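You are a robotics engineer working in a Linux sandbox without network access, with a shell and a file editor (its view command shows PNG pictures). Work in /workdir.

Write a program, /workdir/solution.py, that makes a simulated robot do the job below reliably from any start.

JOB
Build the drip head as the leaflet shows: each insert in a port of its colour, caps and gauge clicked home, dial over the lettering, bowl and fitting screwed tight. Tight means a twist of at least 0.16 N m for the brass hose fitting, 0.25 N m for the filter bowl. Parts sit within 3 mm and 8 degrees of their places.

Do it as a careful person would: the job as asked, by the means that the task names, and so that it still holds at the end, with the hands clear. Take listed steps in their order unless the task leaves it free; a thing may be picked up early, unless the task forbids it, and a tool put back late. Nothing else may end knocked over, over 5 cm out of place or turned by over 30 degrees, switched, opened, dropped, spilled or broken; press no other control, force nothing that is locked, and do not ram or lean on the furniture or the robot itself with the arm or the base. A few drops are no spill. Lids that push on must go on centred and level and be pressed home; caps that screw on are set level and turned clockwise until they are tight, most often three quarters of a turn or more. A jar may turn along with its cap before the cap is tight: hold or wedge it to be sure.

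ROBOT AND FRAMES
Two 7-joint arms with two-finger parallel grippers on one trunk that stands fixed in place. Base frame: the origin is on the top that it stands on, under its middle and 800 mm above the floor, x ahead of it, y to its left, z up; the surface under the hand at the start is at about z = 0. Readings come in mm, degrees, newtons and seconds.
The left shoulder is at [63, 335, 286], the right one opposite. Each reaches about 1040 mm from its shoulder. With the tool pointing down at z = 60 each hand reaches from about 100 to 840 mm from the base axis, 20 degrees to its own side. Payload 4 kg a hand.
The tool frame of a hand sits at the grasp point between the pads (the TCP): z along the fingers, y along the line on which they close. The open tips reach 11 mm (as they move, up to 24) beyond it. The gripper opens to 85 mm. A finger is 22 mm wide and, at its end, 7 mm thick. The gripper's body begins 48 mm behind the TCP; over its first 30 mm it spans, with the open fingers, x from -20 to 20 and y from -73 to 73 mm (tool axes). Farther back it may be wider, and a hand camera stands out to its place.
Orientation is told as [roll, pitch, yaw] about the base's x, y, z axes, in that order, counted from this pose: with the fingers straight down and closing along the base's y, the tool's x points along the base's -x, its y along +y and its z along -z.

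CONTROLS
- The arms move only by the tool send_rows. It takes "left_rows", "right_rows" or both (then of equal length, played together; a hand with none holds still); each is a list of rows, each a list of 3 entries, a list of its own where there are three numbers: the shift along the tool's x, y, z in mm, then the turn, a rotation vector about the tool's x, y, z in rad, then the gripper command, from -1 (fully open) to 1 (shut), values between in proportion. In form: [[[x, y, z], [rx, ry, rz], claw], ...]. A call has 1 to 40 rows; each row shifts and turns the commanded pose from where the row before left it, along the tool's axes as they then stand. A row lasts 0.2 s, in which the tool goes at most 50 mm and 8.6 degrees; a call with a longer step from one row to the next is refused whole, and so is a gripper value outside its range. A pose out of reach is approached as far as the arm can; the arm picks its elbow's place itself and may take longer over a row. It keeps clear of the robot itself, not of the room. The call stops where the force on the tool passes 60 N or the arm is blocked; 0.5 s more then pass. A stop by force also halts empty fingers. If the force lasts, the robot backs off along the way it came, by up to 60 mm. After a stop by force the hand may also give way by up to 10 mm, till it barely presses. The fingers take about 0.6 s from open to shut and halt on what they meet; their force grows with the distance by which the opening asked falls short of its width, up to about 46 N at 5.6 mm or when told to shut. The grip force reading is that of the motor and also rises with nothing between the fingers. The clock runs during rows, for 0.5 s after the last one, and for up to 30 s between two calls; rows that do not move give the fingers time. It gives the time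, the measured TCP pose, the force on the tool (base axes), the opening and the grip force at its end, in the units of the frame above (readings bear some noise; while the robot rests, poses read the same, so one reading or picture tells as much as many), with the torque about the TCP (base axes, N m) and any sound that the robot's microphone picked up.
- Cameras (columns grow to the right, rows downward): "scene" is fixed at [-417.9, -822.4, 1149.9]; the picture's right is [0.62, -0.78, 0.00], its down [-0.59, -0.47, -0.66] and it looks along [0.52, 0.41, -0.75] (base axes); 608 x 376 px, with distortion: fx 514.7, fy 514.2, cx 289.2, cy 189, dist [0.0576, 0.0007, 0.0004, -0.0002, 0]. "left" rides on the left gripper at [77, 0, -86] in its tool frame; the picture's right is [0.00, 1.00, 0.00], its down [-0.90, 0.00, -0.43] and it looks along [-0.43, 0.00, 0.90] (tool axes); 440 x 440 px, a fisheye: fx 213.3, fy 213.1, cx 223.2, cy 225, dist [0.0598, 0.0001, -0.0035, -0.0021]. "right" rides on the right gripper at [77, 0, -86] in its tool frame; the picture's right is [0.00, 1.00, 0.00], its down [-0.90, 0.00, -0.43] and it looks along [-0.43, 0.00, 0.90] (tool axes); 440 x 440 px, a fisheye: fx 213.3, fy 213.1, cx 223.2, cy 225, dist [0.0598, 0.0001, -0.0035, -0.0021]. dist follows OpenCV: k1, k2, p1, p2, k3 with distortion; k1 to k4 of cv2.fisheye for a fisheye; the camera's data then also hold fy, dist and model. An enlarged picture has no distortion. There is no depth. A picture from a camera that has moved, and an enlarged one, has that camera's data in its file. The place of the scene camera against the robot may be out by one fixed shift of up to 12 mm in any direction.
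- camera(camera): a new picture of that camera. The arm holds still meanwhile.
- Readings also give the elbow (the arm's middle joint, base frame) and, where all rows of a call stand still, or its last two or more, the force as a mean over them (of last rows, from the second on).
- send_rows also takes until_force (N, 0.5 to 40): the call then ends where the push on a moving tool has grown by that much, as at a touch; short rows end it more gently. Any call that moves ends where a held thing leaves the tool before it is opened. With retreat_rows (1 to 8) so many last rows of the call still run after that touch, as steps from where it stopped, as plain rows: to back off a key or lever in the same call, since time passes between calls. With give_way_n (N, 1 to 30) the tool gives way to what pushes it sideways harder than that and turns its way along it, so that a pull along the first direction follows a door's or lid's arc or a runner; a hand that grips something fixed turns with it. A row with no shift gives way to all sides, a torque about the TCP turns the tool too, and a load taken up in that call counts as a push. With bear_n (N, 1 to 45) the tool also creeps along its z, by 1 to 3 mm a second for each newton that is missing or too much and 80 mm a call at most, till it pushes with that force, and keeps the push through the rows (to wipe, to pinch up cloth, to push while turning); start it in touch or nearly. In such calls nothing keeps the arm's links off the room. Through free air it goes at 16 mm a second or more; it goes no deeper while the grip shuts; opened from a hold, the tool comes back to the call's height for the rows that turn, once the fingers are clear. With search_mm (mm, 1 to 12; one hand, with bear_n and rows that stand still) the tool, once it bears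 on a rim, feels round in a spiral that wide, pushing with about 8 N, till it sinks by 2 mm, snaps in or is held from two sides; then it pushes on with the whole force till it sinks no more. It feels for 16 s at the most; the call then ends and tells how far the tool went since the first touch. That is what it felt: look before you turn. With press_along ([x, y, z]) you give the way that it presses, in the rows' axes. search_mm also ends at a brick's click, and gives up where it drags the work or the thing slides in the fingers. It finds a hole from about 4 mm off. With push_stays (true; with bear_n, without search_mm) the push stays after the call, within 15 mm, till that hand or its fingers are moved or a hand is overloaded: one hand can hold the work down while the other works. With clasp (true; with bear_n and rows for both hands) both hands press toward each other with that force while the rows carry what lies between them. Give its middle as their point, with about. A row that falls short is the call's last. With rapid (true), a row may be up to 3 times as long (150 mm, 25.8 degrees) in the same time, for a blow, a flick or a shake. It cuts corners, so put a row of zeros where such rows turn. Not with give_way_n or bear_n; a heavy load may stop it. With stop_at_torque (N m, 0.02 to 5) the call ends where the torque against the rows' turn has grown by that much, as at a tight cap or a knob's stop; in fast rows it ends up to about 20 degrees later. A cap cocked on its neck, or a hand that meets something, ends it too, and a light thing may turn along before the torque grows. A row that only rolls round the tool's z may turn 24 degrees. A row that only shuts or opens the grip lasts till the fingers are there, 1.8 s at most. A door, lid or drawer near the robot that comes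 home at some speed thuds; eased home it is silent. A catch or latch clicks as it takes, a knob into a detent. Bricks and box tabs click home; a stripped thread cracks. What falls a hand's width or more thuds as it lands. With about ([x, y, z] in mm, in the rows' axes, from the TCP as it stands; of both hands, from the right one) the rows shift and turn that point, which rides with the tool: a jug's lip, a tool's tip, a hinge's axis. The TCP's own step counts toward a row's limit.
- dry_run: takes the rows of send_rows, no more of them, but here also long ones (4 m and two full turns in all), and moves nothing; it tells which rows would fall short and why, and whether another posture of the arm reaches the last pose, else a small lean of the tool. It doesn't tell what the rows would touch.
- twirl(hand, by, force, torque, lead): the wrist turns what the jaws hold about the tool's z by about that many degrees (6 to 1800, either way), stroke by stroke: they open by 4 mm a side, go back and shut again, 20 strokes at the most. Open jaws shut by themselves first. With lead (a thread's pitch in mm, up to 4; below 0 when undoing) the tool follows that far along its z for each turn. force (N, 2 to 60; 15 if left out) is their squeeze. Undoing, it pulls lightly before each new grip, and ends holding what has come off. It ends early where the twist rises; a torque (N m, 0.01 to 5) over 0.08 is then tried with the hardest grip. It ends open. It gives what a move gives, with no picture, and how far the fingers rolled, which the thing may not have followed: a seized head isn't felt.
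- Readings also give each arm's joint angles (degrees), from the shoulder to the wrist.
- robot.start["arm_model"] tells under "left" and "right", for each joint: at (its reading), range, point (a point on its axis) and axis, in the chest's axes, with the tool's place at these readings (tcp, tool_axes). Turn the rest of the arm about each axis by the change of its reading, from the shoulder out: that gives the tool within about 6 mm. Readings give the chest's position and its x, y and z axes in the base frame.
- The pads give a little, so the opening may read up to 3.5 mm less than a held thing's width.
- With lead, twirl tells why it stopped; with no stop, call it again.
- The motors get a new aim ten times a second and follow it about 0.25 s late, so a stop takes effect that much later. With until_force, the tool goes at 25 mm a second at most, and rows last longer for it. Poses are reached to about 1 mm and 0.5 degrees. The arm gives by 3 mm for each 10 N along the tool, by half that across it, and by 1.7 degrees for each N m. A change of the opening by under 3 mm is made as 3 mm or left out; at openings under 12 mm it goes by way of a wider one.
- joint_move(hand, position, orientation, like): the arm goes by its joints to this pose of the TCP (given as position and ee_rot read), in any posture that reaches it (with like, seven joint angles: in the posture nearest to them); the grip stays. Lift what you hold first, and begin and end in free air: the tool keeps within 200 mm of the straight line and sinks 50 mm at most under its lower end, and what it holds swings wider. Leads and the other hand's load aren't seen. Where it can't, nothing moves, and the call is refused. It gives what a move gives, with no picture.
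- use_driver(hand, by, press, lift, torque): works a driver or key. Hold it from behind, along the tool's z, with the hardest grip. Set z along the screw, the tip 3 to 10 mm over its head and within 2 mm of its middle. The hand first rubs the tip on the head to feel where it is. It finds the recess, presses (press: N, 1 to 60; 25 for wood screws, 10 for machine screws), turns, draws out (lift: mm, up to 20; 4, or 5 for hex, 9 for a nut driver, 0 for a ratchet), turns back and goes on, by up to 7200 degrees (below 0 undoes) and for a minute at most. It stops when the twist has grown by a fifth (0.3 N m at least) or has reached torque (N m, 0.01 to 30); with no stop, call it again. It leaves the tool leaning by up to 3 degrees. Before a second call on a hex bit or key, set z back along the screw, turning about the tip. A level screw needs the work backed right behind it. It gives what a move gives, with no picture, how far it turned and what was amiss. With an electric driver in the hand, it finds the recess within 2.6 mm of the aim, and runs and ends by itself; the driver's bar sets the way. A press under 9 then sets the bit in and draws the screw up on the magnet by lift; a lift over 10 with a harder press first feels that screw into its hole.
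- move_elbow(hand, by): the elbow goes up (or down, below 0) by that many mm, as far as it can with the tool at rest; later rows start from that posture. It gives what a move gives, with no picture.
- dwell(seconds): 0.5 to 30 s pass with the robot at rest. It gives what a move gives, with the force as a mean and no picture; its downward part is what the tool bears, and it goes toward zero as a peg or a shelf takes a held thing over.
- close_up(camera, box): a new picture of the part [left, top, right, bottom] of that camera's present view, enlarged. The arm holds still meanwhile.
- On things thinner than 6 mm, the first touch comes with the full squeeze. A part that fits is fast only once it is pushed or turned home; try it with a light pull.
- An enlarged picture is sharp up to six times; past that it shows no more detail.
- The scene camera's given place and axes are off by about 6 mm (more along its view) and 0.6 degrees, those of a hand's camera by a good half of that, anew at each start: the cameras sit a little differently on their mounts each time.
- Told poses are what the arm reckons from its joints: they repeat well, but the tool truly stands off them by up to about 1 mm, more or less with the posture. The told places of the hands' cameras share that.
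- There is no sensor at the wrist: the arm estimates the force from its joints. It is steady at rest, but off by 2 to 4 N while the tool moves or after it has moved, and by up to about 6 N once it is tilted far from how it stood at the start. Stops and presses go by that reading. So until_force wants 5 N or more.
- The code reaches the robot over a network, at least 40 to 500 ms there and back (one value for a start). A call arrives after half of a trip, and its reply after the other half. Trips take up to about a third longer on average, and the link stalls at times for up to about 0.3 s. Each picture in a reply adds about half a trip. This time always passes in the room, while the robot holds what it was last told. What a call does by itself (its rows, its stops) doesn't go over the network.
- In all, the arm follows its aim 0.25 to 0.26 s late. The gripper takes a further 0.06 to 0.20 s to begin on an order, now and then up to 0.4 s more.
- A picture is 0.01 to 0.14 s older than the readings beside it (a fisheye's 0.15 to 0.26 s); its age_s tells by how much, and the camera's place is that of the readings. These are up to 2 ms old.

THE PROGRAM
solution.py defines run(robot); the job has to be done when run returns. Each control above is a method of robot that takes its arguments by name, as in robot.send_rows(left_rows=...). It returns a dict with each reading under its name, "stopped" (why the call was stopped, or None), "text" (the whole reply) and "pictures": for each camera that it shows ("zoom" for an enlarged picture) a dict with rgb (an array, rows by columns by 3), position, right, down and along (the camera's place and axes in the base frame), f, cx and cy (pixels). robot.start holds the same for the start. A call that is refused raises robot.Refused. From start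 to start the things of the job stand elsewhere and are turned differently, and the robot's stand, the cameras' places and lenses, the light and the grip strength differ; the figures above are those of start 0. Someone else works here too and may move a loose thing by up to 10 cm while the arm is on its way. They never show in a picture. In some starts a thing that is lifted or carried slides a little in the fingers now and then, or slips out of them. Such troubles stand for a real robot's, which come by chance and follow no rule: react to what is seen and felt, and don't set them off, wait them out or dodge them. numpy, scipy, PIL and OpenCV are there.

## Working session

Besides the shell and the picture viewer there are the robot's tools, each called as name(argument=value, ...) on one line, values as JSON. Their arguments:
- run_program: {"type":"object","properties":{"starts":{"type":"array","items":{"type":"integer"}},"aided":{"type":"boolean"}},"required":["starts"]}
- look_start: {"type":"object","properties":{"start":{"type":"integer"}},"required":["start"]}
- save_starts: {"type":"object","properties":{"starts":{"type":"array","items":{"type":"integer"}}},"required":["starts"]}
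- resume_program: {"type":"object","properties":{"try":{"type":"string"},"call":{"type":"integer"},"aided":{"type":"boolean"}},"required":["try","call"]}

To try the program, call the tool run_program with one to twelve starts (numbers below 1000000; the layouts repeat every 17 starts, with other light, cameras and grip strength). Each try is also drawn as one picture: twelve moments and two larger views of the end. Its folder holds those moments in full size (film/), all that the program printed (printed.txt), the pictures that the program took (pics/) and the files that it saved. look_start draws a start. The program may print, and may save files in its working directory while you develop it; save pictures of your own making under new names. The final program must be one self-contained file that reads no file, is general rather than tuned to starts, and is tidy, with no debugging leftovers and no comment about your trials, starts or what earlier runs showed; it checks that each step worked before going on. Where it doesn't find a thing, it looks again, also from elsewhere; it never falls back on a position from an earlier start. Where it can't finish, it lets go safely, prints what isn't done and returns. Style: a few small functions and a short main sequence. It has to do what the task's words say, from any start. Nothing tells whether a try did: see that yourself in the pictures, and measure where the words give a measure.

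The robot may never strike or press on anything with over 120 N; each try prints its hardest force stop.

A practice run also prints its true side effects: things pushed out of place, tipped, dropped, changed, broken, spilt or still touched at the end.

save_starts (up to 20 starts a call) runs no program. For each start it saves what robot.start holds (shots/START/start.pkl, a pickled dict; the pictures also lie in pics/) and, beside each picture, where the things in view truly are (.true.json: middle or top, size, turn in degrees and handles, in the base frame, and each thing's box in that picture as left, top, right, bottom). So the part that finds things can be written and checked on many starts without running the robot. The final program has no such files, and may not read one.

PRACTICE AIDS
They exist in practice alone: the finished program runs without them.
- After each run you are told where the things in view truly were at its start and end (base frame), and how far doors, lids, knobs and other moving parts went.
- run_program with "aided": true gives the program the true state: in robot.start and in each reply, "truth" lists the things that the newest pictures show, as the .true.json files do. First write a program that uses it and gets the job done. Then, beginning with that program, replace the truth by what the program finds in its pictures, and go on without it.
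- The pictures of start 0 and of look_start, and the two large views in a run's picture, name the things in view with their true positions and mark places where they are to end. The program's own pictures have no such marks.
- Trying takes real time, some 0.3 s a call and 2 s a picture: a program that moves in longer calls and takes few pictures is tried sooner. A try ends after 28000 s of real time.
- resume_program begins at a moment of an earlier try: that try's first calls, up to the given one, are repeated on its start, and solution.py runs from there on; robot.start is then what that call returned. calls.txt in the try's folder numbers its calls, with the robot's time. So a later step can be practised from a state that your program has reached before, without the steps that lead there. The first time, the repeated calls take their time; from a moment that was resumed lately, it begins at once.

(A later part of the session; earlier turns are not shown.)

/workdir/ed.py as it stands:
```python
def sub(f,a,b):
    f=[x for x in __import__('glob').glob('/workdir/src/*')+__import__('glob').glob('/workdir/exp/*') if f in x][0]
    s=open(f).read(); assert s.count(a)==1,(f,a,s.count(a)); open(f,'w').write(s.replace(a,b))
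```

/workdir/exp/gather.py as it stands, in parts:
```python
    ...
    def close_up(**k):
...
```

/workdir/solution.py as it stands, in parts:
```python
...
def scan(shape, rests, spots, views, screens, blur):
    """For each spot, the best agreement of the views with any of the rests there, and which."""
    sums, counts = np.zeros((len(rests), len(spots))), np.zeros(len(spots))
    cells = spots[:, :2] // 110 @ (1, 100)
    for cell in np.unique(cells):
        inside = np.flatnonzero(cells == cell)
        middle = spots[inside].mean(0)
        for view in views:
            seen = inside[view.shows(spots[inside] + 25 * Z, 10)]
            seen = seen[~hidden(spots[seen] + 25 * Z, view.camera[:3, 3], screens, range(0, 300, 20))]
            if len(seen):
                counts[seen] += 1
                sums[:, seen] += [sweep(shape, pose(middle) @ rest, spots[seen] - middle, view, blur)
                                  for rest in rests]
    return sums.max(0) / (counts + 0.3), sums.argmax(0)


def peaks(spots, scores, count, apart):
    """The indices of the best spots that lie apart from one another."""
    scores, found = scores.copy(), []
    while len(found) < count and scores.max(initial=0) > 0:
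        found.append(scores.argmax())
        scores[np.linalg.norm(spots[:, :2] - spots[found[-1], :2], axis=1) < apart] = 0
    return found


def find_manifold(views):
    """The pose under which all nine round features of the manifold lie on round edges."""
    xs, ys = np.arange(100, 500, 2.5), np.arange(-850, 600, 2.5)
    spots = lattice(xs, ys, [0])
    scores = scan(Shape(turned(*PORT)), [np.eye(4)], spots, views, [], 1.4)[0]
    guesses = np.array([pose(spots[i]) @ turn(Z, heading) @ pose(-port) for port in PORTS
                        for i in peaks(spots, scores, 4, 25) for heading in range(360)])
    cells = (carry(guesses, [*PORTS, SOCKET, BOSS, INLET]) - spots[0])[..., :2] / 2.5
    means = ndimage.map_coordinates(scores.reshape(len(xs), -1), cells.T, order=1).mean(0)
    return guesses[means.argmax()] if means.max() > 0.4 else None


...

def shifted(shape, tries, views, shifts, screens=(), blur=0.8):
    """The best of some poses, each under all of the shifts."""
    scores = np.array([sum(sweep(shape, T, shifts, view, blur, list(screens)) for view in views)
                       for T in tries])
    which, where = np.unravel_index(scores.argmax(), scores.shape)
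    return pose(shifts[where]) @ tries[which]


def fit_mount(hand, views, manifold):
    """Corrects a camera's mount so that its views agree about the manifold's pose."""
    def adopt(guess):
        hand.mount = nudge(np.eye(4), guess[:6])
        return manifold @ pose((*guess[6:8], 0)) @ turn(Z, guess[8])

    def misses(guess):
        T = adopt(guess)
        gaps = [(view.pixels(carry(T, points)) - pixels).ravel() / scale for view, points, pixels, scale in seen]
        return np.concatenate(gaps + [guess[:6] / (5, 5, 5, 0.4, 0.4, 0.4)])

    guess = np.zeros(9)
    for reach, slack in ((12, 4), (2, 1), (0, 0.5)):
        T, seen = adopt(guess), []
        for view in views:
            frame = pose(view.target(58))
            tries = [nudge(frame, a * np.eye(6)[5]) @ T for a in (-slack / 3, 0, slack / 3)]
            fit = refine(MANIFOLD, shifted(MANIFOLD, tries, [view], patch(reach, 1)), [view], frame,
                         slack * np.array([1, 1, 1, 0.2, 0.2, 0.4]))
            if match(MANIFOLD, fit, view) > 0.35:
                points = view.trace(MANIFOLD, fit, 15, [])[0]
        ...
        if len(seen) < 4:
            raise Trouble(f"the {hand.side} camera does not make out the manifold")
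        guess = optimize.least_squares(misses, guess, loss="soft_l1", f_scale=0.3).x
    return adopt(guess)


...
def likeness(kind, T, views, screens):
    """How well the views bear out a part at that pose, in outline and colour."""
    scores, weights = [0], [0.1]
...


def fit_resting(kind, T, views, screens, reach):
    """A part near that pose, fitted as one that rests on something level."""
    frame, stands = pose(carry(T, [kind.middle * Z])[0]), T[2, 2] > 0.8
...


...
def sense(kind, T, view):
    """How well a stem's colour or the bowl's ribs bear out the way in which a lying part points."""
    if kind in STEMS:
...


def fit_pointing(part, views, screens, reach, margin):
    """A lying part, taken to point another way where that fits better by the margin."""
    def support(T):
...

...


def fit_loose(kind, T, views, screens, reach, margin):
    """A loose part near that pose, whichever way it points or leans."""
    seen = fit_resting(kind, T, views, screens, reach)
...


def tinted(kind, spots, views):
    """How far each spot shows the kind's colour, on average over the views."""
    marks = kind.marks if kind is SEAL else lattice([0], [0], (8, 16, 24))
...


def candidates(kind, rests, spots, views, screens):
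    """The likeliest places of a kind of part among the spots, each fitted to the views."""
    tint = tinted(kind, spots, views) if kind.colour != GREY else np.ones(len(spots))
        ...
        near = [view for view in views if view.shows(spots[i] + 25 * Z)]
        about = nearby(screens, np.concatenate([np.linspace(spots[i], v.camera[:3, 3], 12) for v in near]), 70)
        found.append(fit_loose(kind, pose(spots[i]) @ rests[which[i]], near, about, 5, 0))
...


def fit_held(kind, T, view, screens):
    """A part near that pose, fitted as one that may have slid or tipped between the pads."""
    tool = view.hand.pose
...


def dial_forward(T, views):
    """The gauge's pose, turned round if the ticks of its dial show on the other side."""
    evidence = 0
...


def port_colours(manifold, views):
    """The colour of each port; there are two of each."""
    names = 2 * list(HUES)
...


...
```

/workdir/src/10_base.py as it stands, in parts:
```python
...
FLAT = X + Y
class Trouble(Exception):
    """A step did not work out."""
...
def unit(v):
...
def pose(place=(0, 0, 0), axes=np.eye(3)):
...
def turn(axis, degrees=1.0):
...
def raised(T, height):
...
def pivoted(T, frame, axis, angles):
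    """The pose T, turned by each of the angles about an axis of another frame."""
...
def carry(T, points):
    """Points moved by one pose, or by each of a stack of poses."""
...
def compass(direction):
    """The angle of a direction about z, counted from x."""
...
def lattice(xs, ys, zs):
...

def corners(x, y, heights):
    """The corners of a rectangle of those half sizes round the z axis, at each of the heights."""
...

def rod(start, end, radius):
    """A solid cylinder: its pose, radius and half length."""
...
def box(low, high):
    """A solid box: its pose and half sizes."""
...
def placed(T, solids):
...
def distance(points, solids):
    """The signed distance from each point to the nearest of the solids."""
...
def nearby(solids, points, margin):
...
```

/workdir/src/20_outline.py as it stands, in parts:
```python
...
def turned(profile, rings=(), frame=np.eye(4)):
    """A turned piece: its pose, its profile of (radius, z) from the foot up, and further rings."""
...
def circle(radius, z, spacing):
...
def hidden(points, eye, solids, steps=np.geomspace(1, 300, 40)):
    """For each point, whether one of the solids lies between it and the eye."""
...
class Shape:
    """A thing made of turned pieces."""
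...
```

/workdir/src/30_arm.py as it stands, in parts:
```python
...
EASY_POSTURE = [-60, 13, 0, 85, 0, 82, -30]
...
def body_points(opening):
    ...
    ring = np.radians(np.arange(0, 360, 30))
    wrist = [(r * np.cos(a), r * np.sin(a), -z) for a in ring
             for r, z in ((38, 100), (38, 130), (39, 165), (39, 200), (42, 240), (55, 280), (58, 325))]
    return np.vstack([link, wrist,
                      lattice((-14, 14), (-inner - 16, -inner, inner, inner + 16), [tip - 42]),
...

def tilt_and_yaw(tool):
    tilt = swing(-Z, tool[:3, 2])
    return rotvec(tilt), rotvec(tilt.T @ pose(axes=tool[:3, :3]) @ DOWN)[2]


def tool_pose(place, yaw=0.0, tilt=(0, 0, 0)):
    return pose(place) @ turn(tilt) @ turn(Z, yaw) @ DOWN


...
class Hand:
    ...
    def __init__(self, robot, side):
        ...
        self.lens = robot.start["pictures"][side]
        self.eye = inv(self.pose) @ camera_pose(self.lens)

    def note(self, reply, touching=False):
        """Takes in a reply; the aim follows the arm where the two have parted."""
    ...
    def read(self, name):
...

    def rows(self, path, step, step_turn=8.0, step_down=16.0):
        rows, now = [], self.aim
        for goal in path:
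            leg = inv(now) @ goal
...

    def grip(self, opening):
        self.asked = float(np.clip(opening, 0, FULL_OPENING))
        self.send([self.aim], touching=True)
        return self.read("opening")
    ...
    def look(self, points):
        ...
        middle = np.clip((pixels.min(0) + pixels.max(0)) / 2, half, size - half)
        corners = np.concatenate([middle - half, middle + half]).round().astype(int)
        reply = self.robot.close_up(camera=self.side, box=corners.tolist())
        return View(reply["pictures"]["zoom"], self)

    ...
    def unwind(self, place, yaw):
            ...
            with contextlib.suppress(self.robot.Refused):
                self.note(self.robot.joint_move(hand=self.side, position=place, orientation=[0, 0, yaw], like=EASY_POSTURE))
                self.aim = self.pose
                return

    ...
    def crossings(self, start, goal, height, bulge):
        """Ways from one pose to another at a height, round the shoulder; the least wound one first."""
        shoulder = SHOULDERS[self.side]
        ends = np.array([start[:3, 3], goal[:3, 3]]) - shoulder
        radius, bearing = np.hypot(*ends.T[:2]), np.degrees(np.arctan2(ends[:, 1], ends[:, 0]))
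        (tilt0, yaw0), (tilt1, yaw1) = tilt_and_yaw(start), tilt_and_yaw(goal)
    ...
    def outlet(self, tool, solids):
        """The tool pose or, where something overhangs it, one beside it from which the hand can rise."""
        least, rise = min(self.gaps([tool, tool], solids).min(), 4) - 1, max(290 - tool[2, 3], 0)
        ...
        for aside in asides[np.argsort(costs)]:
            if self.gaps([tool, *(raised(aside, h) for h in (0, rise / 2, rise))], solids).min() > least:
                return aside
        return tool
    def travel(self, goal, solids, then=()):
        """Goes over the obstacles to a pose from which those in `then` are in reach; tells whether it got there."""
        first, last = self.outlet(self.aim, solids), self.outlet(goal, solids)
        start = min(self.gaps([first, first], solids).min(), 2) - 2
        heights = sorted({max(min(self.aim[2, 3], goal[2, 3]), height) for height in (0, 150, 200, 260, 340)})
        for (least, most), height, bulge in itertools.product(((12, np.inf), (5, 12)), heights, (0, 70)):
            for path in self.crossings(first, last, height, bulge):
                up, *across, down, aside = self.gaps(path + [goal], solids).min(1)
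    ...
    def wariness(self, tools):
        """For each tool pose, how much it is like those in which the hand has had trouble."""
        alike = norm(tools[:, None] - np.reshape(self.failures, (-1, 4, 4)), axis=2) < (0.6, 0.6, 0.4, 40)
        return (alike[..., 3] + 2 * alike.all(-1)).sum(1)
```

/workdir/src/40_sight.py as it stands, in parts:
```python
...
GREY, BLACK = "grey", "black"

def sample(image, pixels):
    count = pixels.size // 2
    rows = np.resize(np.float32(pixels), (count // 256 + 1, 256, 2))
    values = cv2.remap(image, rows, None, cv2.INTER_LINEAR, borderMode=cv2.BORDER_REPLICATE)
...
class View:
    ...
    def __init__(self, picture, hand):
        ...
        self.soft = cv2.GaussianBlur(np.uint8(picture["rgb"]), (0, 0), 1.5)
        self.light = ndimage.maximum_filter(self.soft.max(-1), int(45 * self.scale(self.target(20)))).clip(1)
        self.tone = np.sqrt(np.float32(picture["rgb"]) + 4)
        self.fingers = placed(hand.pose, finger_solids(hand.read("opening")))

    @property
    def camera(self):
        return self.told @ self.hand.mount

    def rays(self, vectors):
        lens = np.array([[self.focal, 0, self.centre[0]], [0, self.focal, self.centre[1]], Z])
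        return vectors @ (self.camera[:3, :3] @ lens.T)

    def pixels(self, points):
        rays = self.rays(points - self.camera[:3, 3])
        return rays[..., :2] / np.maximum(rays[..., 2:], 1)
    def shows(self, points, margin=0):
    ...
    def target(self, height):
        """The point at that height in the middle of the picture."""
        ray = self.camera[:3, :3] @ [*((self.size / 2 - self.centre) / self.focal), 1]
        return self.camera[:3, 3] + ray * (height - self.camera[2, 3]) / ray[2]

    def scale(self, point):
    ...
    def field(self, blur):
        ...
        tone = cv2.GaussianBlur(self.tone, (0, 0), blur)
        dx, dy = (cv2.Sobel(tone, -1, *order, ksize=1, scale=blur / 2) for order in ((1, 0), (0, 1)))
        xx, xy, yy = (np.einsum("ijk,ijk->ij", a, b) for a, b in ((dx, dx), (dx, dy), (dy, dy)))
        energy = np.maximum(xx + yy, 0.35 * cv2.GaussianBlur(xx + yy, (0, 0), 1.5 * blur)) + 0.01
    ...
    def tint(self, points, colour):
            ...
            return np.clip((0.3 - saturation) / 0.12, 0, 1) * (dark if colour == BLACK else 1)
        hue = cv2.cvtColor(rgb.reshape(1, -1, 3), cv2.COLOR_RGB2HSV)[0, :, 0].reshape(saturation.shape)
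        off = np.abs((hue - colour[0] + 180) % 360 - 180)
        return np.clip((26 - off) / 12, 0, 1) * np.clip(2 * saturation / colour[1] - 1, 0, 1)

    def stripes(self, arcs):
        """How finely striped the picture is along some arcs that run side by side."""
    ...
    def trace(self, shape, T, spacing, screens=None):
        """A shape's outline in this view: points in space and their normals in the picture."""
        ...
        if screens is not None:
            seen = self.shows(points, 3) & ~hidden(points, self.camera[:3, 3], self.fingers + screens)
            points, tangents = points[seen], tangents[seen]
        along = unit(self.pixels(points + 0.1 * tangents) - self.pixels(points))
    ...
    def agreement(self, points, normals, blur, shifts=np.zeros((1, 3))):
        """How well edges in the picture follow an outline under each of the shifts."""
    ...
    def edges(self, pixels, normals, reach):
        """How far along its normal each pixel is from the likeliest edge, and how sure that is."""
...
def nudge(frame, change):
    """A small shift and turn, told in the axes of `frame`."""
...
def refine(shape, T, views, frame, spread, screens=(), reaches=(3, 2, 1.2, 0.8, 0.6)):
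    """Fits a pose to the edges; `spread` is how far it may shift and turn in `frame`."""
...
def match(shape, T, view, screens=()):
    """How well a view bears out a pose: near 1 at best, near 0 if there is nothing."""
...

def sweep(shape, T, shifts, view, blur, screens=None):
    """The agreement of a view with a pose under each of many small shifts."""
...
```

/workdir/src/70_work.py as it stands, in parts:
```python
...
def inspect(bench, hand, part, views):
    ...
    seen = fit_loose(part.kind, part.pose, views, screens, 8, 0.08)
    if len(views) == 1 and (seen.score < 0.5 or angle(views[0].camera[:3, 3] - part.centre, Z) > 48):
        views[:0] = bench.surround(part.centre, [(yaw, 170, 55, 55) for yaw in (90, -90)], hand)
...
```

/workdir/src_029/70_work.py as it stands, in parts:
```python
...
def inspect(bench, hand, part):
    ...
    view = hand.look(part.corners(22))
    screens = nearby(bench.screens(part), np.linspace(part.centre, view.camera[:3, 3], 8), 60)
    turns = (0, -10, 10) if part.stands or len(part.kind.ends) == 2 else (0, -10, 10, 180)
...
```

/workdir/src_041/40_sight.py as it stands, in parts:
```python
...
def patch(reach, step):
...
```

```bash
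cd /workdir && python3 - <<'EOF'
from ed import sub
sub('10_','def corners(x, y, heights):','def rectangle(x, y, heights):')
sub('30_','''    wrist = [(r * np.cos(a), r * np.sin(a), -z) for a in ring
             for r, z in ((38, 100), (38, 130), (39, 165), (39, 200), (42, 240), (55, 280), (58, 325))]
''','''    profile = (38, 100), (38, 130), (39, 165), (39, 200), (42, 240), (55, 280), (58, 325)
    wrist = [(r * np.cos(a), r * np.sin(a), -z) for a in ring for r, z in profile]
''')
sub('30_','''                self.note(self.robot.joint_move(hand=self.side, position=place, orientation=[0, 0, yaw], like=EASY_POSTURE))
''','''                self.note(self.robot.joint_move(hand=self.side, position=place,
                                                orientation=[0, 0, yaw], like=EASY_POSTURE))
''')
sub('30_','"""Ways from one pose to another at a height, round the shoulder; the least wound one first."""','"""Ways between two poses at a height, round the shoulder; the least wound one first."""')
sub('30_','radius, bearing = np.hypot(*ends.T[:2]), np.degrees(np.arctan2(ends[:, 1], ends[:, 0]))','radius, bearing = np.hypot(*ends.T[:2]), compass(ends)')
sub('30_','"""The tool pose or, where something overhangs it, one beside it from which the hand can rise."""','"""The tool pose or, under an overhang, one beside it from which the hand can rise."""')
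sub('30_','''            if self.gaps([tool, *(raised(aside, h) for h in (0, rise / 2, rise))], solids).min() > least:
''','''            path = [tool, aside, raised(aside, rise / 2), raised(aside, rise)]
            if self.gaps(path, solids).min() > least:
''')
sub('30_','"""Goes over the obstacles to a pose from which those in `then` are in reach; tells whether it got there."""','''"""Goes over the solids to a pose, if those in `then` are in reach from there.

        Roomy ways are preferred to tight ones, and low ones to high ones. Tells whether it arrived.
        """''')
sub('30_','''        heights = sorted({max(min(self.aim[2, 3], goal[2, 3]), height) for height in (0, 150, 200, 260, 340)})
        for (least, most), height, bulge in itertools.product(((12, np.inf), (5, 12)), heights, (0, 70)):
''','''        heights = np.unique(np.maximum(min(self.aim[2, 3], goal[2, 3]), (0, 150, 200, 260, 340)))
        rooms = (12, np.inf), (5, 12)
        for (least, most), height, bulge in itertools.product(rooms, heights, (0, 70)):
''')
sub('30_','''        alike = norm(tools[:, None] - np.reshape(self.failures, (-1, 4, 4)), axis=2) < (0.6, 0.6, 0.4, 40)
''','''        apart = norm(tools[:, None] - np.reshape(self.failures, (-1, 4, 4)), axis=2)
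        alike = apart < (0.6, 0.6, 0.4, 40)
''')
sub('30_','''        corners = np.concatenate([middle - half, middle + half]).round().astype(int)
        reply = self.robot.close_up(camera=self.side, box=corners.tolist())
''','''        bounds = np.concatenate([middle - half, middle + half]).round().astype(int)
        reply = self.robot.close_up(camera=self.side, box=bounds.tolist())
''')
sub('30_','''    def rows(self, path, step, step_turn=8.0, step_down=16.0):
''','''    def rows(self, path, step, step_turn=8.0, step_down=16.0):
        """The rows that lead from the present aim through the poses."""
''')
sub('30_','''    def grip(self, opening):
''','''    def grip(self, opening):
        """Drives the fingers to an opening; tells the one at which they stop."""
''')
sub('30_','''def tilt_and_yaw(tool):
''','''def tilt_and_yaw(tool):
    """The inverse of `tool_pose`."""
''')
sub('30_','''def tool_pose(place, yaw=0.0, tilt=(0, 0, 0)):
''','''def tool_pose(place, yaw=0.0, tilt=(0, 0, 0)):
    """The tool pointing down, turned by the yaw and then tilted by a rotation vector."""
''')
sub('40_','''        self.light = ndimage.maximum_filter(self.soft.max(-1), int(45 * self.scale(self.target(20)))).clip(1)
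''','''        window = int(45 * self.scale(self.target(20)))
        self.light = ndimage.maximum_filter(self.soft.max(-1), window).clip(1)
''')
sub('40_','''        dx, dy = (cv2.Sobel(tone, -1, *order, ksize=1, scale=blur / 2) for order in ((1, 0), (0, 1)))
''','''        dx = cv2.Sobel(tone, -1, 1, 0, ksize=1, scale=blur / 2)
        dy = cv2.Sobel(tone, -1, 0, 1, ksize=1, scale=blur / 2)
''')
sub('40_','''        hue = cv2.cvtColor(rgb.reshape(1, -1, 3), cv2.COLOR_RGB2HSV)[0, :, 0].reshape(saturation.shape)
        off = np.abs((hue - colour[0] + 180) % 360 - 180)
''','''        hue = cv2.cvtColor(rgb.reshape(1, -1, 3), cv2.COLOR_RGB2HSV)[0, :, 0]
        off = np.abs((hue.reshape(saturation.shape) - colour[0] + 180) % 360 - 180)
''')
sub('40_','''            seen = self.shows(points, 3) & ~hidden(points, self.camera[:3, 3], self.fingers + screens)
''','''            seen = self.shows(points, 3) & ~hidden(points, self.eye, self.fingers + screens)
''')
sub('40_','''    def rays(self, vectors):
''','''    @property
    def eye(self):
        return self.camera[:3, 3]

    def rays(self, vectors):
''')
sub('40_','''def sample(image, pixels):
''','''def sample(image, pixels):
    """The values of a picture at the pixels, in any number."""
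''')
sub('40_','''def sweep(shape, T, shifts, view, blur, screens=None):''','''def shifted(shape, tries, views, shifts, screens=(), blur=0.8):
    """The best of some poses, each under all of the shifts."""
    scores = np.array([sum(sweep(shape, T, shifts, view, blur, list(screens)) for view in views)
                       for T in tries])
    which, where = np.unravel_index(scores.argmax(), scores.shape)
    return pose(shifts[where]) @ tries[which]


def sweep(shape, T, shifts, view, blur, screens=None):''')
import re,glob
for f in glob.glob('src/[3-8]*.py'):
    s=open(f).read()
    s=s.replace('view.camera[:3, 3]','view.eye').replace('views[0].camera[:3, 3]','views[0].eye').replace('v.camera[:3, 3]','v.eye')
    s=s.replace('self.camera[:3, 3]','self.eye').replace('return self.eye\n','return self.camera[:3, 3]\n')
    if '30_' in f: s=s.replace('self.eye','self.camera')
    open(f,'w').write(s)
EOF
cat > src/50_world.py <<'EOF'


# ---------------------------------------------------------------- the kit and the bench

HUES = {"red": 2, "green": 127, "blue": 221}


class Kind:
    """A sort of part. A colour is a hue and a saturation; `middle` is the height of the middle.

    Its colour shows at its `marks`. Each of its `bars` (a pose, a half length and a width) is a
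    line across which it can be gripped, and its `ends` are the ways up in which it fits its seat.
    """

    def __init__(self, name, count, colour, middle, *pieces):
        self.name, self.count, self.colour, self.middle = name, count, colour, middle
        self.shape = Shape(*pieces)
        self.height = max(carry(frame, [z * Z + r * X for r, z in profile])[:, 2].max()
                          for frame, profile, _ in pieces)
        frame, profile, _ = pieces[0]
        self.radius = max(r for r, _ in profile)
        self.step = 1 + self.radius / 7
        across, along = 0.4 * self.radius, 0.4 * min(middle, self.height - middle)
        self.marks = rectangle(across, across, (middle - along, middle + along))
        low, *_, high = [z for r, z in profile if r > 0.85 * self.radius]
        self.bars = [(frame @ pose((low + high) / 2 * Z), (high - low) / 2, 2 * self.radius)]
        self.ends = [np.eye(4)]
        if len(pieces) == 1:
            endwise = pose(self.height / 2 * Z) @ turn(Y, 90) @ turn(Z, 90)
            self.bars.append((endwise, max(profile[-1][0], 3), self.height))
            if profile[0][0] == profile[-1][0]:
                self.ends.append(pose(self.height * Z) @ turn(Y, 180))

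    def lying(self, heading):
        """On its side with its middle over the origin and its top toward the heading."""
        lift = 10 if self is GAUGE else self.radius
        return turn(Z, heading + 180) @ pose(lift * Z) @ turn(Y, -90) @ pose(-self.middle * Z)

    def rests(self):
        """The ways in which it can be at rest, as far as its outline tells them apart."""
        standing = range(0, 180, 10) if self is GAUGE else [0]
        lying = range(0, 360 // len(self.ends), 15)
        on_rim = pose(22 * Z) @ turn(Y, -70) @ turn(Z, 90) @ pose(-self.middle * Z)
        groups = [[turn(Z, heading) for heading in standing],
                  [self.lying(heading) for heading in lying],
                  [turn(Z, heading) @ on_rim for heading in lying]]
        return groups[:{SEAL: 1, GAUGE: 3}.get(self, 2)]


SEAL = Kind("seal", 1, (17, 0.45), 3, turned([(27, 0), (27, 6)], [(20.3, 6)]))
SEAL.marks = np.array([turn(Z, a)[:3, 0] * 23.6 + 6 * Z for a in range(0, 360, 45)])
STRAINER = Kind("strainer", 1, GREY, 14, turned([(6.8, 0), (8, 1.2), (8, 26.8), (6.8, 28)]))
SCREEN = Kind("screen", 1, GREY, 25, turned([(13.45, 0), (13.45, 50)], [(10, 0), (10, 50)]))
FITTING = Kind("fitting", 1, (43, 0.5), 16, turned(
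    [(16.7, 0), (16.7, 32), (8, 32), (8, 41.8), (6.3, 44), (8, 46.7), (8, 56.3), (6.8, 58)]))
BOWL = Kind("bowl", 1, (183, 0.25), 37, turned(
    [(26.6, 0), (26.6, 66), (26, 71), (19, 74.3), (10, 76.5), (2, 77.2)], [(21.5, 0), (26, 71)]))
INSERTS = {name: Kind(f"{name} insert", 2, (hue, 0.22), 14,
                      turned([(6.1, 0), (7, 0.9), (7, 27.1), (6.1, 28)]))
           for name, hue in HUES.items()}
CAP = Kind("cap", 6, BLACK, 16.5, turned(
    [(14, 0), (14, 30.9), (12, 33), (2.4, 33), (2.4, 39.6), (3.3, 39.6), (2, 47)]))
GAUGE = Kind("gauge", 1, GREY, 49,
             turned([(22, -10), (22, 10)], frame=pose(49 * Z) @ turn(Y, -90)),
             turned([(5, 0), (5, 15), (7, 15), (7, 27)]))
GAUGE.bars += [(pose(19 * Z), 6, 15), (pose(49 * Z) @ turn(Z, 90), 12, 20)]
STEMS = {FITTING: (38, 56, FITTING.colour), GAUGE: (4, 22, FITTING.colour), CAP: (38, 44, BLACK)}

# The manifold's frame has its origin on the table under the gauge's socket and y toward the inlet.
DECK = 49.0
PORTS = lattice((-25, 25), (-147.5, -97.5, -47.5), [0])
SOCKET, BOSS, INLET = lattice([0], (0, 76.3, 146.3), [0])
PORT = [(10.6, DECK), (10.6, 63.2)], [(8.15, 63.2), (14.5, DECK), (18.6, DECK)]
MANIFOLD = Shape(
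    *[turned(*PORT, pose(port)) for port in PORTS],
    turned([(9.9, DECK), (9.9, 65.4)], [(6.1, 65.4)], pose(SOCKET)),
    turned([(19.5, DECK), (19.5, 65.7), (18, 67.6), (8.85, 67.6), (8.85, 84.4)], (), pose(BOSS)),
    turned([(11.5, DECK), (11.5, 63.5)], [(9.3, 63.5)], pose(INLET)))

# What parts can rest on, and what stands about, in the manifold's frame.
TABLE = box((-520, -590, -100), (700, 1200, 0))
BOARD = box((-112.5, -351, 0), (108.5, 356, 13))
BLOCK = box((-48, -173, 0), (48, 173, DECK))
RAILS = box((-15, 273, 0), (15, 336, 21))
HOLDER = rod((64.5, 226, 0), (64.5, 226, 30), 15)
LEANING = [(pose((x, 0, 0)) @ turn(Y, 27) @ frame, half) for x, (frame, half) in (
    (129, box((0, -325, -10), (150, 116, 310))),
    (119, box((0, 130, -10), (200, 400, 420))), (104, box((0, 130, 35), (200, 400, 420))),
    (93, box((0, 352, -10), (100, 520, 220))), (86, box((0, 352, 35), (100, 520, 220))))]
WATERING_CAN = [rod((325, -378, 30), (135, -401, 265), 22), box((300, -470, 0), (600, -300, 300)),
                rod((160, -398, 230), (300, -385, 260), 15)]
TOOLS = [rod((22, 578, 0), (22, 578, 60), 46), box((-102, 497, 0), (-68, 600, 35)),
         box((-130, 570, 0), (-40, 790, 45))]
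BEHIND = [rod((135, 642, 0), (135, 642, 200), 75), box((190, 500, 0), (600, 900, 200)),
          box((260, -300, 0), (600, 500, 350))]
SCENERY = LEANING + WATERING_CAN + TOOLS + BEHIND

# The spray bottle beyond the end of the board; in its own frame the nozzle points along -y.
SPRAYER = [rod((0, -17, 0), (0, -17, 105), 26), rod((0, 17, 0), (0, 17, 105), 26),
           rod((0, 0, 0), (0, 0, 135), 26), rod((0, 0, 0), (0, 0, 190), 18),
           box((-14, -59, 185), (14, 41, 224)), box((-9, -47, 145), (9, -28, 190))]


def ground(points, floors):
    """The points, put down on the highest of the floors beneath them."""
    points = points * FLAT
    for frame, half in floors:
        top = frame[2, 3] + half[2]
        over = distance(points * FLAT + (top - 0.01) * Z, [(frame, half)]) < 0
        points[over, 2] = np.maximum(points[over, 2], top)
    return points


class Part:
    """A part, where it is, how sure that is, and where it has been put down so far."""

    def __init__(self, kind, T, score=1.0):
        self.kind, self.pose, self.score = kind, T, score
        self.stops = []

    @property
    def centre(self):
        return carry(self.pose, [self.kind.middle * Z])[0]

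    @property
    def stands(self):
        return self.pose[2, 2] > 0.8

    @property
    def solids(self):
        return placed(self.pose, self.kind.shape.solids)

    def corners(self, margin):
        """The corners of a box round it."""
        side = self.kind.radius + margin
        return carry(self.pose, rectangle(side, side, (0, self.kind.height)))

    def overlaps(self, other):
        return min(distance(carry(a.pose, a.kind.marks), b.solids).min()
                   for a, b in ((self, other), (other, self))) < 0.5
EOF
cat > src/55_find.py <<'EOF'


# ---------------------------------------------------------------- finding things

def scan(shape, rests, spots, views, screens, blur):
    """For each spot, the best agreement of the views with any of the rests there, and which."""
    sums, counts = np.zeros((len(rests), len(spots))), np.zeros(len(spots))
    cells = spots[:, :2] // 110 @ (1, 100)
    for cell in np.unique(cells):
        inside = np.flatnonzero(cells == cell)
        middle = spots[inside].mean(0)
        for view in views:
            seen = inside[view.shows(spots[inside] + 25 * Z, 10)]
            seen = seen[~hidden(spots[seen] + 25 * Z, view.eye, screens, range(0, 300, 20))]
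            if len(seen):
                counts[seen] += 1
                shifts = spots[seen] - middle
                sums[:, seen] += [sweep(shape, pose(middle) @ T, shifts, view, blur) for T in rests]
    return sums.max(0) / (counts + 0.3), sums.argmax(0)


def peaks(spots, scores, count, apart):
    """The indices of the best spots that lie apart from one another."""
    scores, found = scores.copy(), []
    while len(found) < count and scores.max(initial=0) > 0:
        found.append(scores.argmax())
        scores[norm(spots[:, :2] - spots[found[-1], :2], axis=1) < apart] = 0
    return found


def find_manifold(views):
    """The pose under which all nine round features of the manifold lie on round edges."""
    xs, ys = np.arange(100, 500, 2.5), np.arange(-850, 600, 2.5)
    spots = lattice(xs, ys, [0])
    scores = scan(Shape(turned(*PORT)), [np.eye(4)], spots, views, [], 1.4)[0]
    guesses = np.array([pose(spots[i]) @ turn(Z, heading) @ pose(-port) for port in PORTS
                        for i in peaks(spots, scores, 4, 25) for heading in range(360)])
    cells = (carry(guesses, [*PORTS, SOCKET, BOSS, INLET]) - spots[0])[..., :2] / 2.5
    means = ndimage.map_coordinates(scores.reshape(len(xs), -1), cells.T, order=1).mean(0)
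    return guesses[means.argmax()] if means.max() > 0.4 else None


def find_sprayer(views, place):
    """The solids of the spray bottle near a place, found by its green body and orange nozzle."""
    green, orange, oval = (127, 0.25), (35, 0.3), circle(1, 0, 0.4)[0]
    marks = [(oval * (22, 38, 0) + 65 * Z, green, 2), (oval * (30, 48, 0) + 65 * Z, green, -1),
             (lattice((-6, 0, 6), (-56, -46), [218]), orange, 1),
             (lattice((-6, 6), (-62, -40), [218]), orange, -0.5)]
    best = pose(place)
    for shifts, headings in ((patch(140, 7), range(0, 360, 15)), (patch(8, 1), range(-14, 15, 2))):
        guesses = np.array([best @ pose(shift) for shift in shifts])
        guesses = np.concatenate([guesses @ turn(Z, heading) for heading in headings])
        scores = sum(weight * view.tint(carry(guesses, points), colour).mean(1)
                     for view in views for points, colour, weight in marks)
        best = guesses[np.argmax(scores)]
    return placed(best, SPRAYER) if np.max(scores) > 0.5 * len(views) else []


def sightings(views, manifold, reach, slack):
    """For each view that shows the manifold: points on it, and the pixels at which they appear."""
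    for view in views:
        frame = pose(view.target(58))
        tries = pivoted(manifold, frame, Z, (-slack / 3, 0, slack / 3))
        fit = shifted(MANIFOLD, tries, [view], patch(reach, 1))
        fit = refine(MANIFOLD, fit, [view], frame, slack * np.array([1, 1, 1, 0.2, 0.2, 0.4]))
        if match(MANIFOLD, fit, view) > 0.35:
            points = view.trace(MANIFOLD, fit, 15, [])[0]
            yield view, carry(inv(fit), points), view.pixels(points), view.scale(frame[:3, 3])


def fit_mount(hand, views, manifold):
    """Corrects a camera's mount so that its views agree about the manifold's pose; gives that."""
    def adopt(guess):
        hand.mount = nudge(np.eye(4), guess[:6])
        return manifold @ pose((*guess[6:8], 0)) @ turn(Z, guess[8])

    def misses(guess):
        T = adopt(guess)
        gaps = [(view.pixels(carry(T, points)) - pixels).ravel() / scale
                for view, points, pixels, scale in seen]
        return np.concatenate(gaps + [guess[:6] / (5, 5, 5, 0.4, 0.4, 0.4)])

    guess = np.zeros(9)
    for reach, slack in ((12, 4), (2, 1), (0, 0.5)):
        seen = list(sightings(views, adopt(guess), reach, slack))
        if len(seen) < 4:
            raise Trouble(f"the {hand.side} camera does not make out the manifold")
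        guess = optimize.least_squares(misses, guess, loss="soft_l1", f_scale=0.3).x
    return adopt(guess)


def port_colours(manifold, views):
    """The colour of each port; there are two of each."""
    names = 2 * list(HUES)
    tints = np.zeros((len(PORTS), len(names)))
    for view in views:
        for row, port in zip(tints, PORTS):
            ring = carry(manifold, port + circle(16.5, DECK, 5)[0])
            if view.shows(ring).all():
                row += [view.tint(ring, INSERTS[name].colour).mean() for name in names]
    return [names[k] for k in optimize.linear_sum_assignment(-tints)[1]]


def likeness(kind, T, views, screens):
    """How well the views bear out a part at that pose, in outline and colour."""
    scores, weights = [0], [0.1]
    for view in views:
        points, normals = view.trace(kind.shape, T, 1.5, screens)
        if len(points) > 20:
            outline = view.agreement(points, normals, 0.4, patch(0.5, 0.5)).max()
            colour = view.tint(carry(T, kind.marks), kind.colour).mean()
            scores.append(outline * min(1, 0.2 + 1.3 * colour))
            weights.append(len(points) / len(view.trace(kind.shape, T, 1.5)[0]))
    return np.average(scores, weights=weights)


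def dial_forward(T, views):
    """The gauge's pose, turned round if the ticks of its dial show on the other side."""
    evidence = 0
    for view in views:
        facing = T[:3, 0] @ unit(view.eye - Part(GAUGE, T).centre)
        face = T @ pose(GAUGE.middle * Z) @ turn(Y, np.copysign(90, facing))
        rings = carry(face, [circle(r, 10, r / 30)[0] for r in (14, 15, 16, 17)])
        if abs(facing) > 0.2 and view.shows(rings).all():
            evidence += facing * np.clip(np.log(view.stripes(rings) / 0.062 + 0.01), -1, 1)
    return T @ turn(Z, 180 * (evidence > 0.03))


def scored(kind, T, views, screens):
    score = likeness(kind, T, views, screens)
    return Part(kind, dial_forward(T, views) if kind is GAUGE else T, score)


def fit_resting(kind, T, views, screens, reach):
    """A part near that pose, fitted as one that rests on something level."""
    part = Part(kind, T)
    turns = [0] if part.stands and kind is not GAUGE else range(-12, 13, 4)
    T = shifted(kind.shape, pivoted(T, pose(part.centre), Z, turns), views, patch(reach, 1), screens)
    lean = 0.02 if part.stands else 1.0
    T = refine(kind.shape, T, views, pose(Part(kind, T).centre), (3, 3, 0.2, lean, lean, 5),
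               screens, (2, 1.2, 0.8, 0.6))
    return scored(kind, T, views, screens)


def fit_leaning(part, views, screens):
    """A part, fitted anew as one that is propped up by an edge or by other things."""
    kind, frame = part.kind, pose(part.centre) @ turn(Z, compass(part.pose[:3, 2]))
    rolls = (-16, 0, 16) if kind is GAUGE else [0]
    tilts = patch(42, 12) if kind is SEAL else lattice(rolls, range(-30, 31, 10), (-14, 0, 14))
    tries = [nudge(frame, (0, 0, 0, *tilt)) @ part.pose for tilt in tilts]
    shifts = np.concatenate([patch(7.5, 1.5) + z * Z for z in range(-8, 17, 2)])
    T = shifted(kind.shape, tries, views, shifts, screens, 1.0)
    T = refine(kind.shape, T, views, pose(Part(kind, T).centre), (5, 5, 5, 8, 8, 8),
               screens, (4, 3, 3, 2, 1.2, 0.8))
    return scored(kind, T, views, screens)


def sense(kind, T, view):
    """How well a stem's colour or the bowl's ribs bear out the way in which a lying part points."""
    if kind in STEMS:
        low, high, colour = STEMS[kind]
        return 0.2 * view.tint(carry(T, np.linspace(low * Z, high * Z, 6)), colour).mean()
    a = np.radians(compass(carry(inv(T), [view.eye])[0])) + np.linspace(-1, 1, 110)
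    arc = kind.radius * np.stack([np.cos(a), np.sin(a), 0 * a], -1)
    bands = np.array([[carry(T, arc + z * Z) for z in range(low, low + 8)] for low in (54, 12)])
    ribs, smooth = map(view.stripes, bands)
    return 0.2 * (ribs - smooth) / (ribs + smooth + 0.01) * view.shows(bands).all()


def fit_pointing(part, views, screens, reach, margin):
    """A lying part, taken to point another way where that fits better by the margin."""
    def support(T):
        return np.mean([sense(kind, T, view) for view in views])

    kind, middle = part.kind, part.pose @ pose(part.kind.middle * Z)
    if part.stands or len(kind.ends) == 2 or part.score < 0.2:
        return part
    tries = pivoted(part.pose, middle, X, [180])
    if kind is GAUGE:
        tries = [T for T in pivoted(part.pose, middle, X, range(20, 341, 10)) if T[2, 2] < 0.45]
    other = fit_resting(kind, max(tries, key=support), views, screens, reach)
    better = other.score + support(other.pose) > part.score + support(part.pose) + margin
    return other if better else part


def fit_loose(kind, T, views, screens, reach, margin):
    """A loose part near that pose, whichever way it points or leans."""
    seen = fit_pointing(fit_resting(kind, T, views, screens, reach), views, screens, reach, margin)
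    doubtful = 0.15 < seen.score < (0.75 if kind is SEAL else 0 if seen.stands else 0.6)
    if doubtful and np.ptp([view.told for view in views], axis=0).max() > 50:
        leaning = fit_leaning(seen, views, screens)
        if leaning.score > seen.score + 0.08 and (kind is SEAL or not leaning.stands):
            return fit_pointing(leaning, views, screens, reach, margin)
    return seen


def fit_held(kind, T, view, screens):
    """A part near that pose, fitted as one that may have slid or tipped between the pads."""
    tool, play = view.hand.pose, round(kind.radius / 4)
    shifts = lattice(range(-play, play + 1), [0], range(-3 - play, 15)) @ tool[:3, :3].T
    slid = shifted(kind.shape, pivoted(T, tool, Y, (0, -8, 8)), [view], shifts, screens)
    fits = [refine(kind.shape, start, [view], tool, (0.3, 0.2, 2, 0.3, 1, 0.3), screens)
            for start in (T, slid)]
    scores = [likeness(kind, fit, [view], screens) for fit in fits]
    best = int(scores[1] > scores[0] + 0.08)
    return Part(kind, fits[best], scores[best])


def tinted(kind, spots, views):
    """How far each spot shows the kind's colour, on average over the views."""
    marks = kind.marks if kind is SEAL else lattice([0], [0], (8, 16, 24))
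    sums, counts = np.zeros(len(spots)), np.full(len(spots), 0.01)
    for view in views:
        seen = view.shows(spots + 15 * Z)
        if seen.any():
            sums[seen] += view.tint(spots[seen, None] + marks, kind.colour).mean(1)
            counts[seen] += 1
    return sums / counts


def candidates(kind, rests, spots, views, screens):
    """The likeliest places of a kind of part among the spots, each fitted to the views."""
    tint = tinted(kind, spots, views) if kind.colour != GREY else np.ones(len(spots))
    spots, tint = spots[tint > 0.2], tint[tint > 0.2]
    scores, which = scan(kind.shape, rests, spots, views, screens, kind.step / 2)
    for i in peaks(spots, scores * np.minimum(0.2 + tint, 1), 2 * kind.count + 3, kind.radius + 4):
        near = [view for view in views if view.shows(spots[i] + 25 * Z)]
        sights = np.concatenate([np.linspace(spots[i], view.eye, 12) for view in near])
        T = pose(spots[i]) @ rests[which[i]]
        yield fit_loose(kind, T, near, nearby(screens, sights, 70), 5, 0)
EOF
sed -i 's/^def shifted(shape, tries, views, shifts, screens=(), blur=0.8):$/&/' src/40_sight.py; tail -22 src/40_sight.py
```

```text
            step = np.linalg.solve(slopes.T * trust @ slopes + np.diag(prior),
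                                   slopes.T @ (trust * gaps) - prior * change)
        change += step
    return nudge(frame, change) @ T


def match(shape, T, view, screens=()):
    """How well a view bears out a pose: near 1 at best, near 0 if there is nothing."""
    return view.agreement(*view.trace(shape, T, 1.5, list(screens)), 0.4)[0]


def shifted(shape, tries, views, shifts, screens=(), blur=0.8):
    """The best of some poses, each under all of the shifts."""
    scores = np.array([sum(sweep(shape, T, shifts, view, blur, list(screens)) for view in views)
                       for T in tries])
    which, where = np.unravel_index(scores.argmax(), scores.shape)
    return pose(shifts[where]) @ tries[which]


def sweep(shape, T, shifts, view, blur, screens=None):
    """The agreement of a view with a pose under each of many small shifts."""
    return view.agreement(*view.trace(shape, T, 2.5 * blur, screens), blur, shifts)
```

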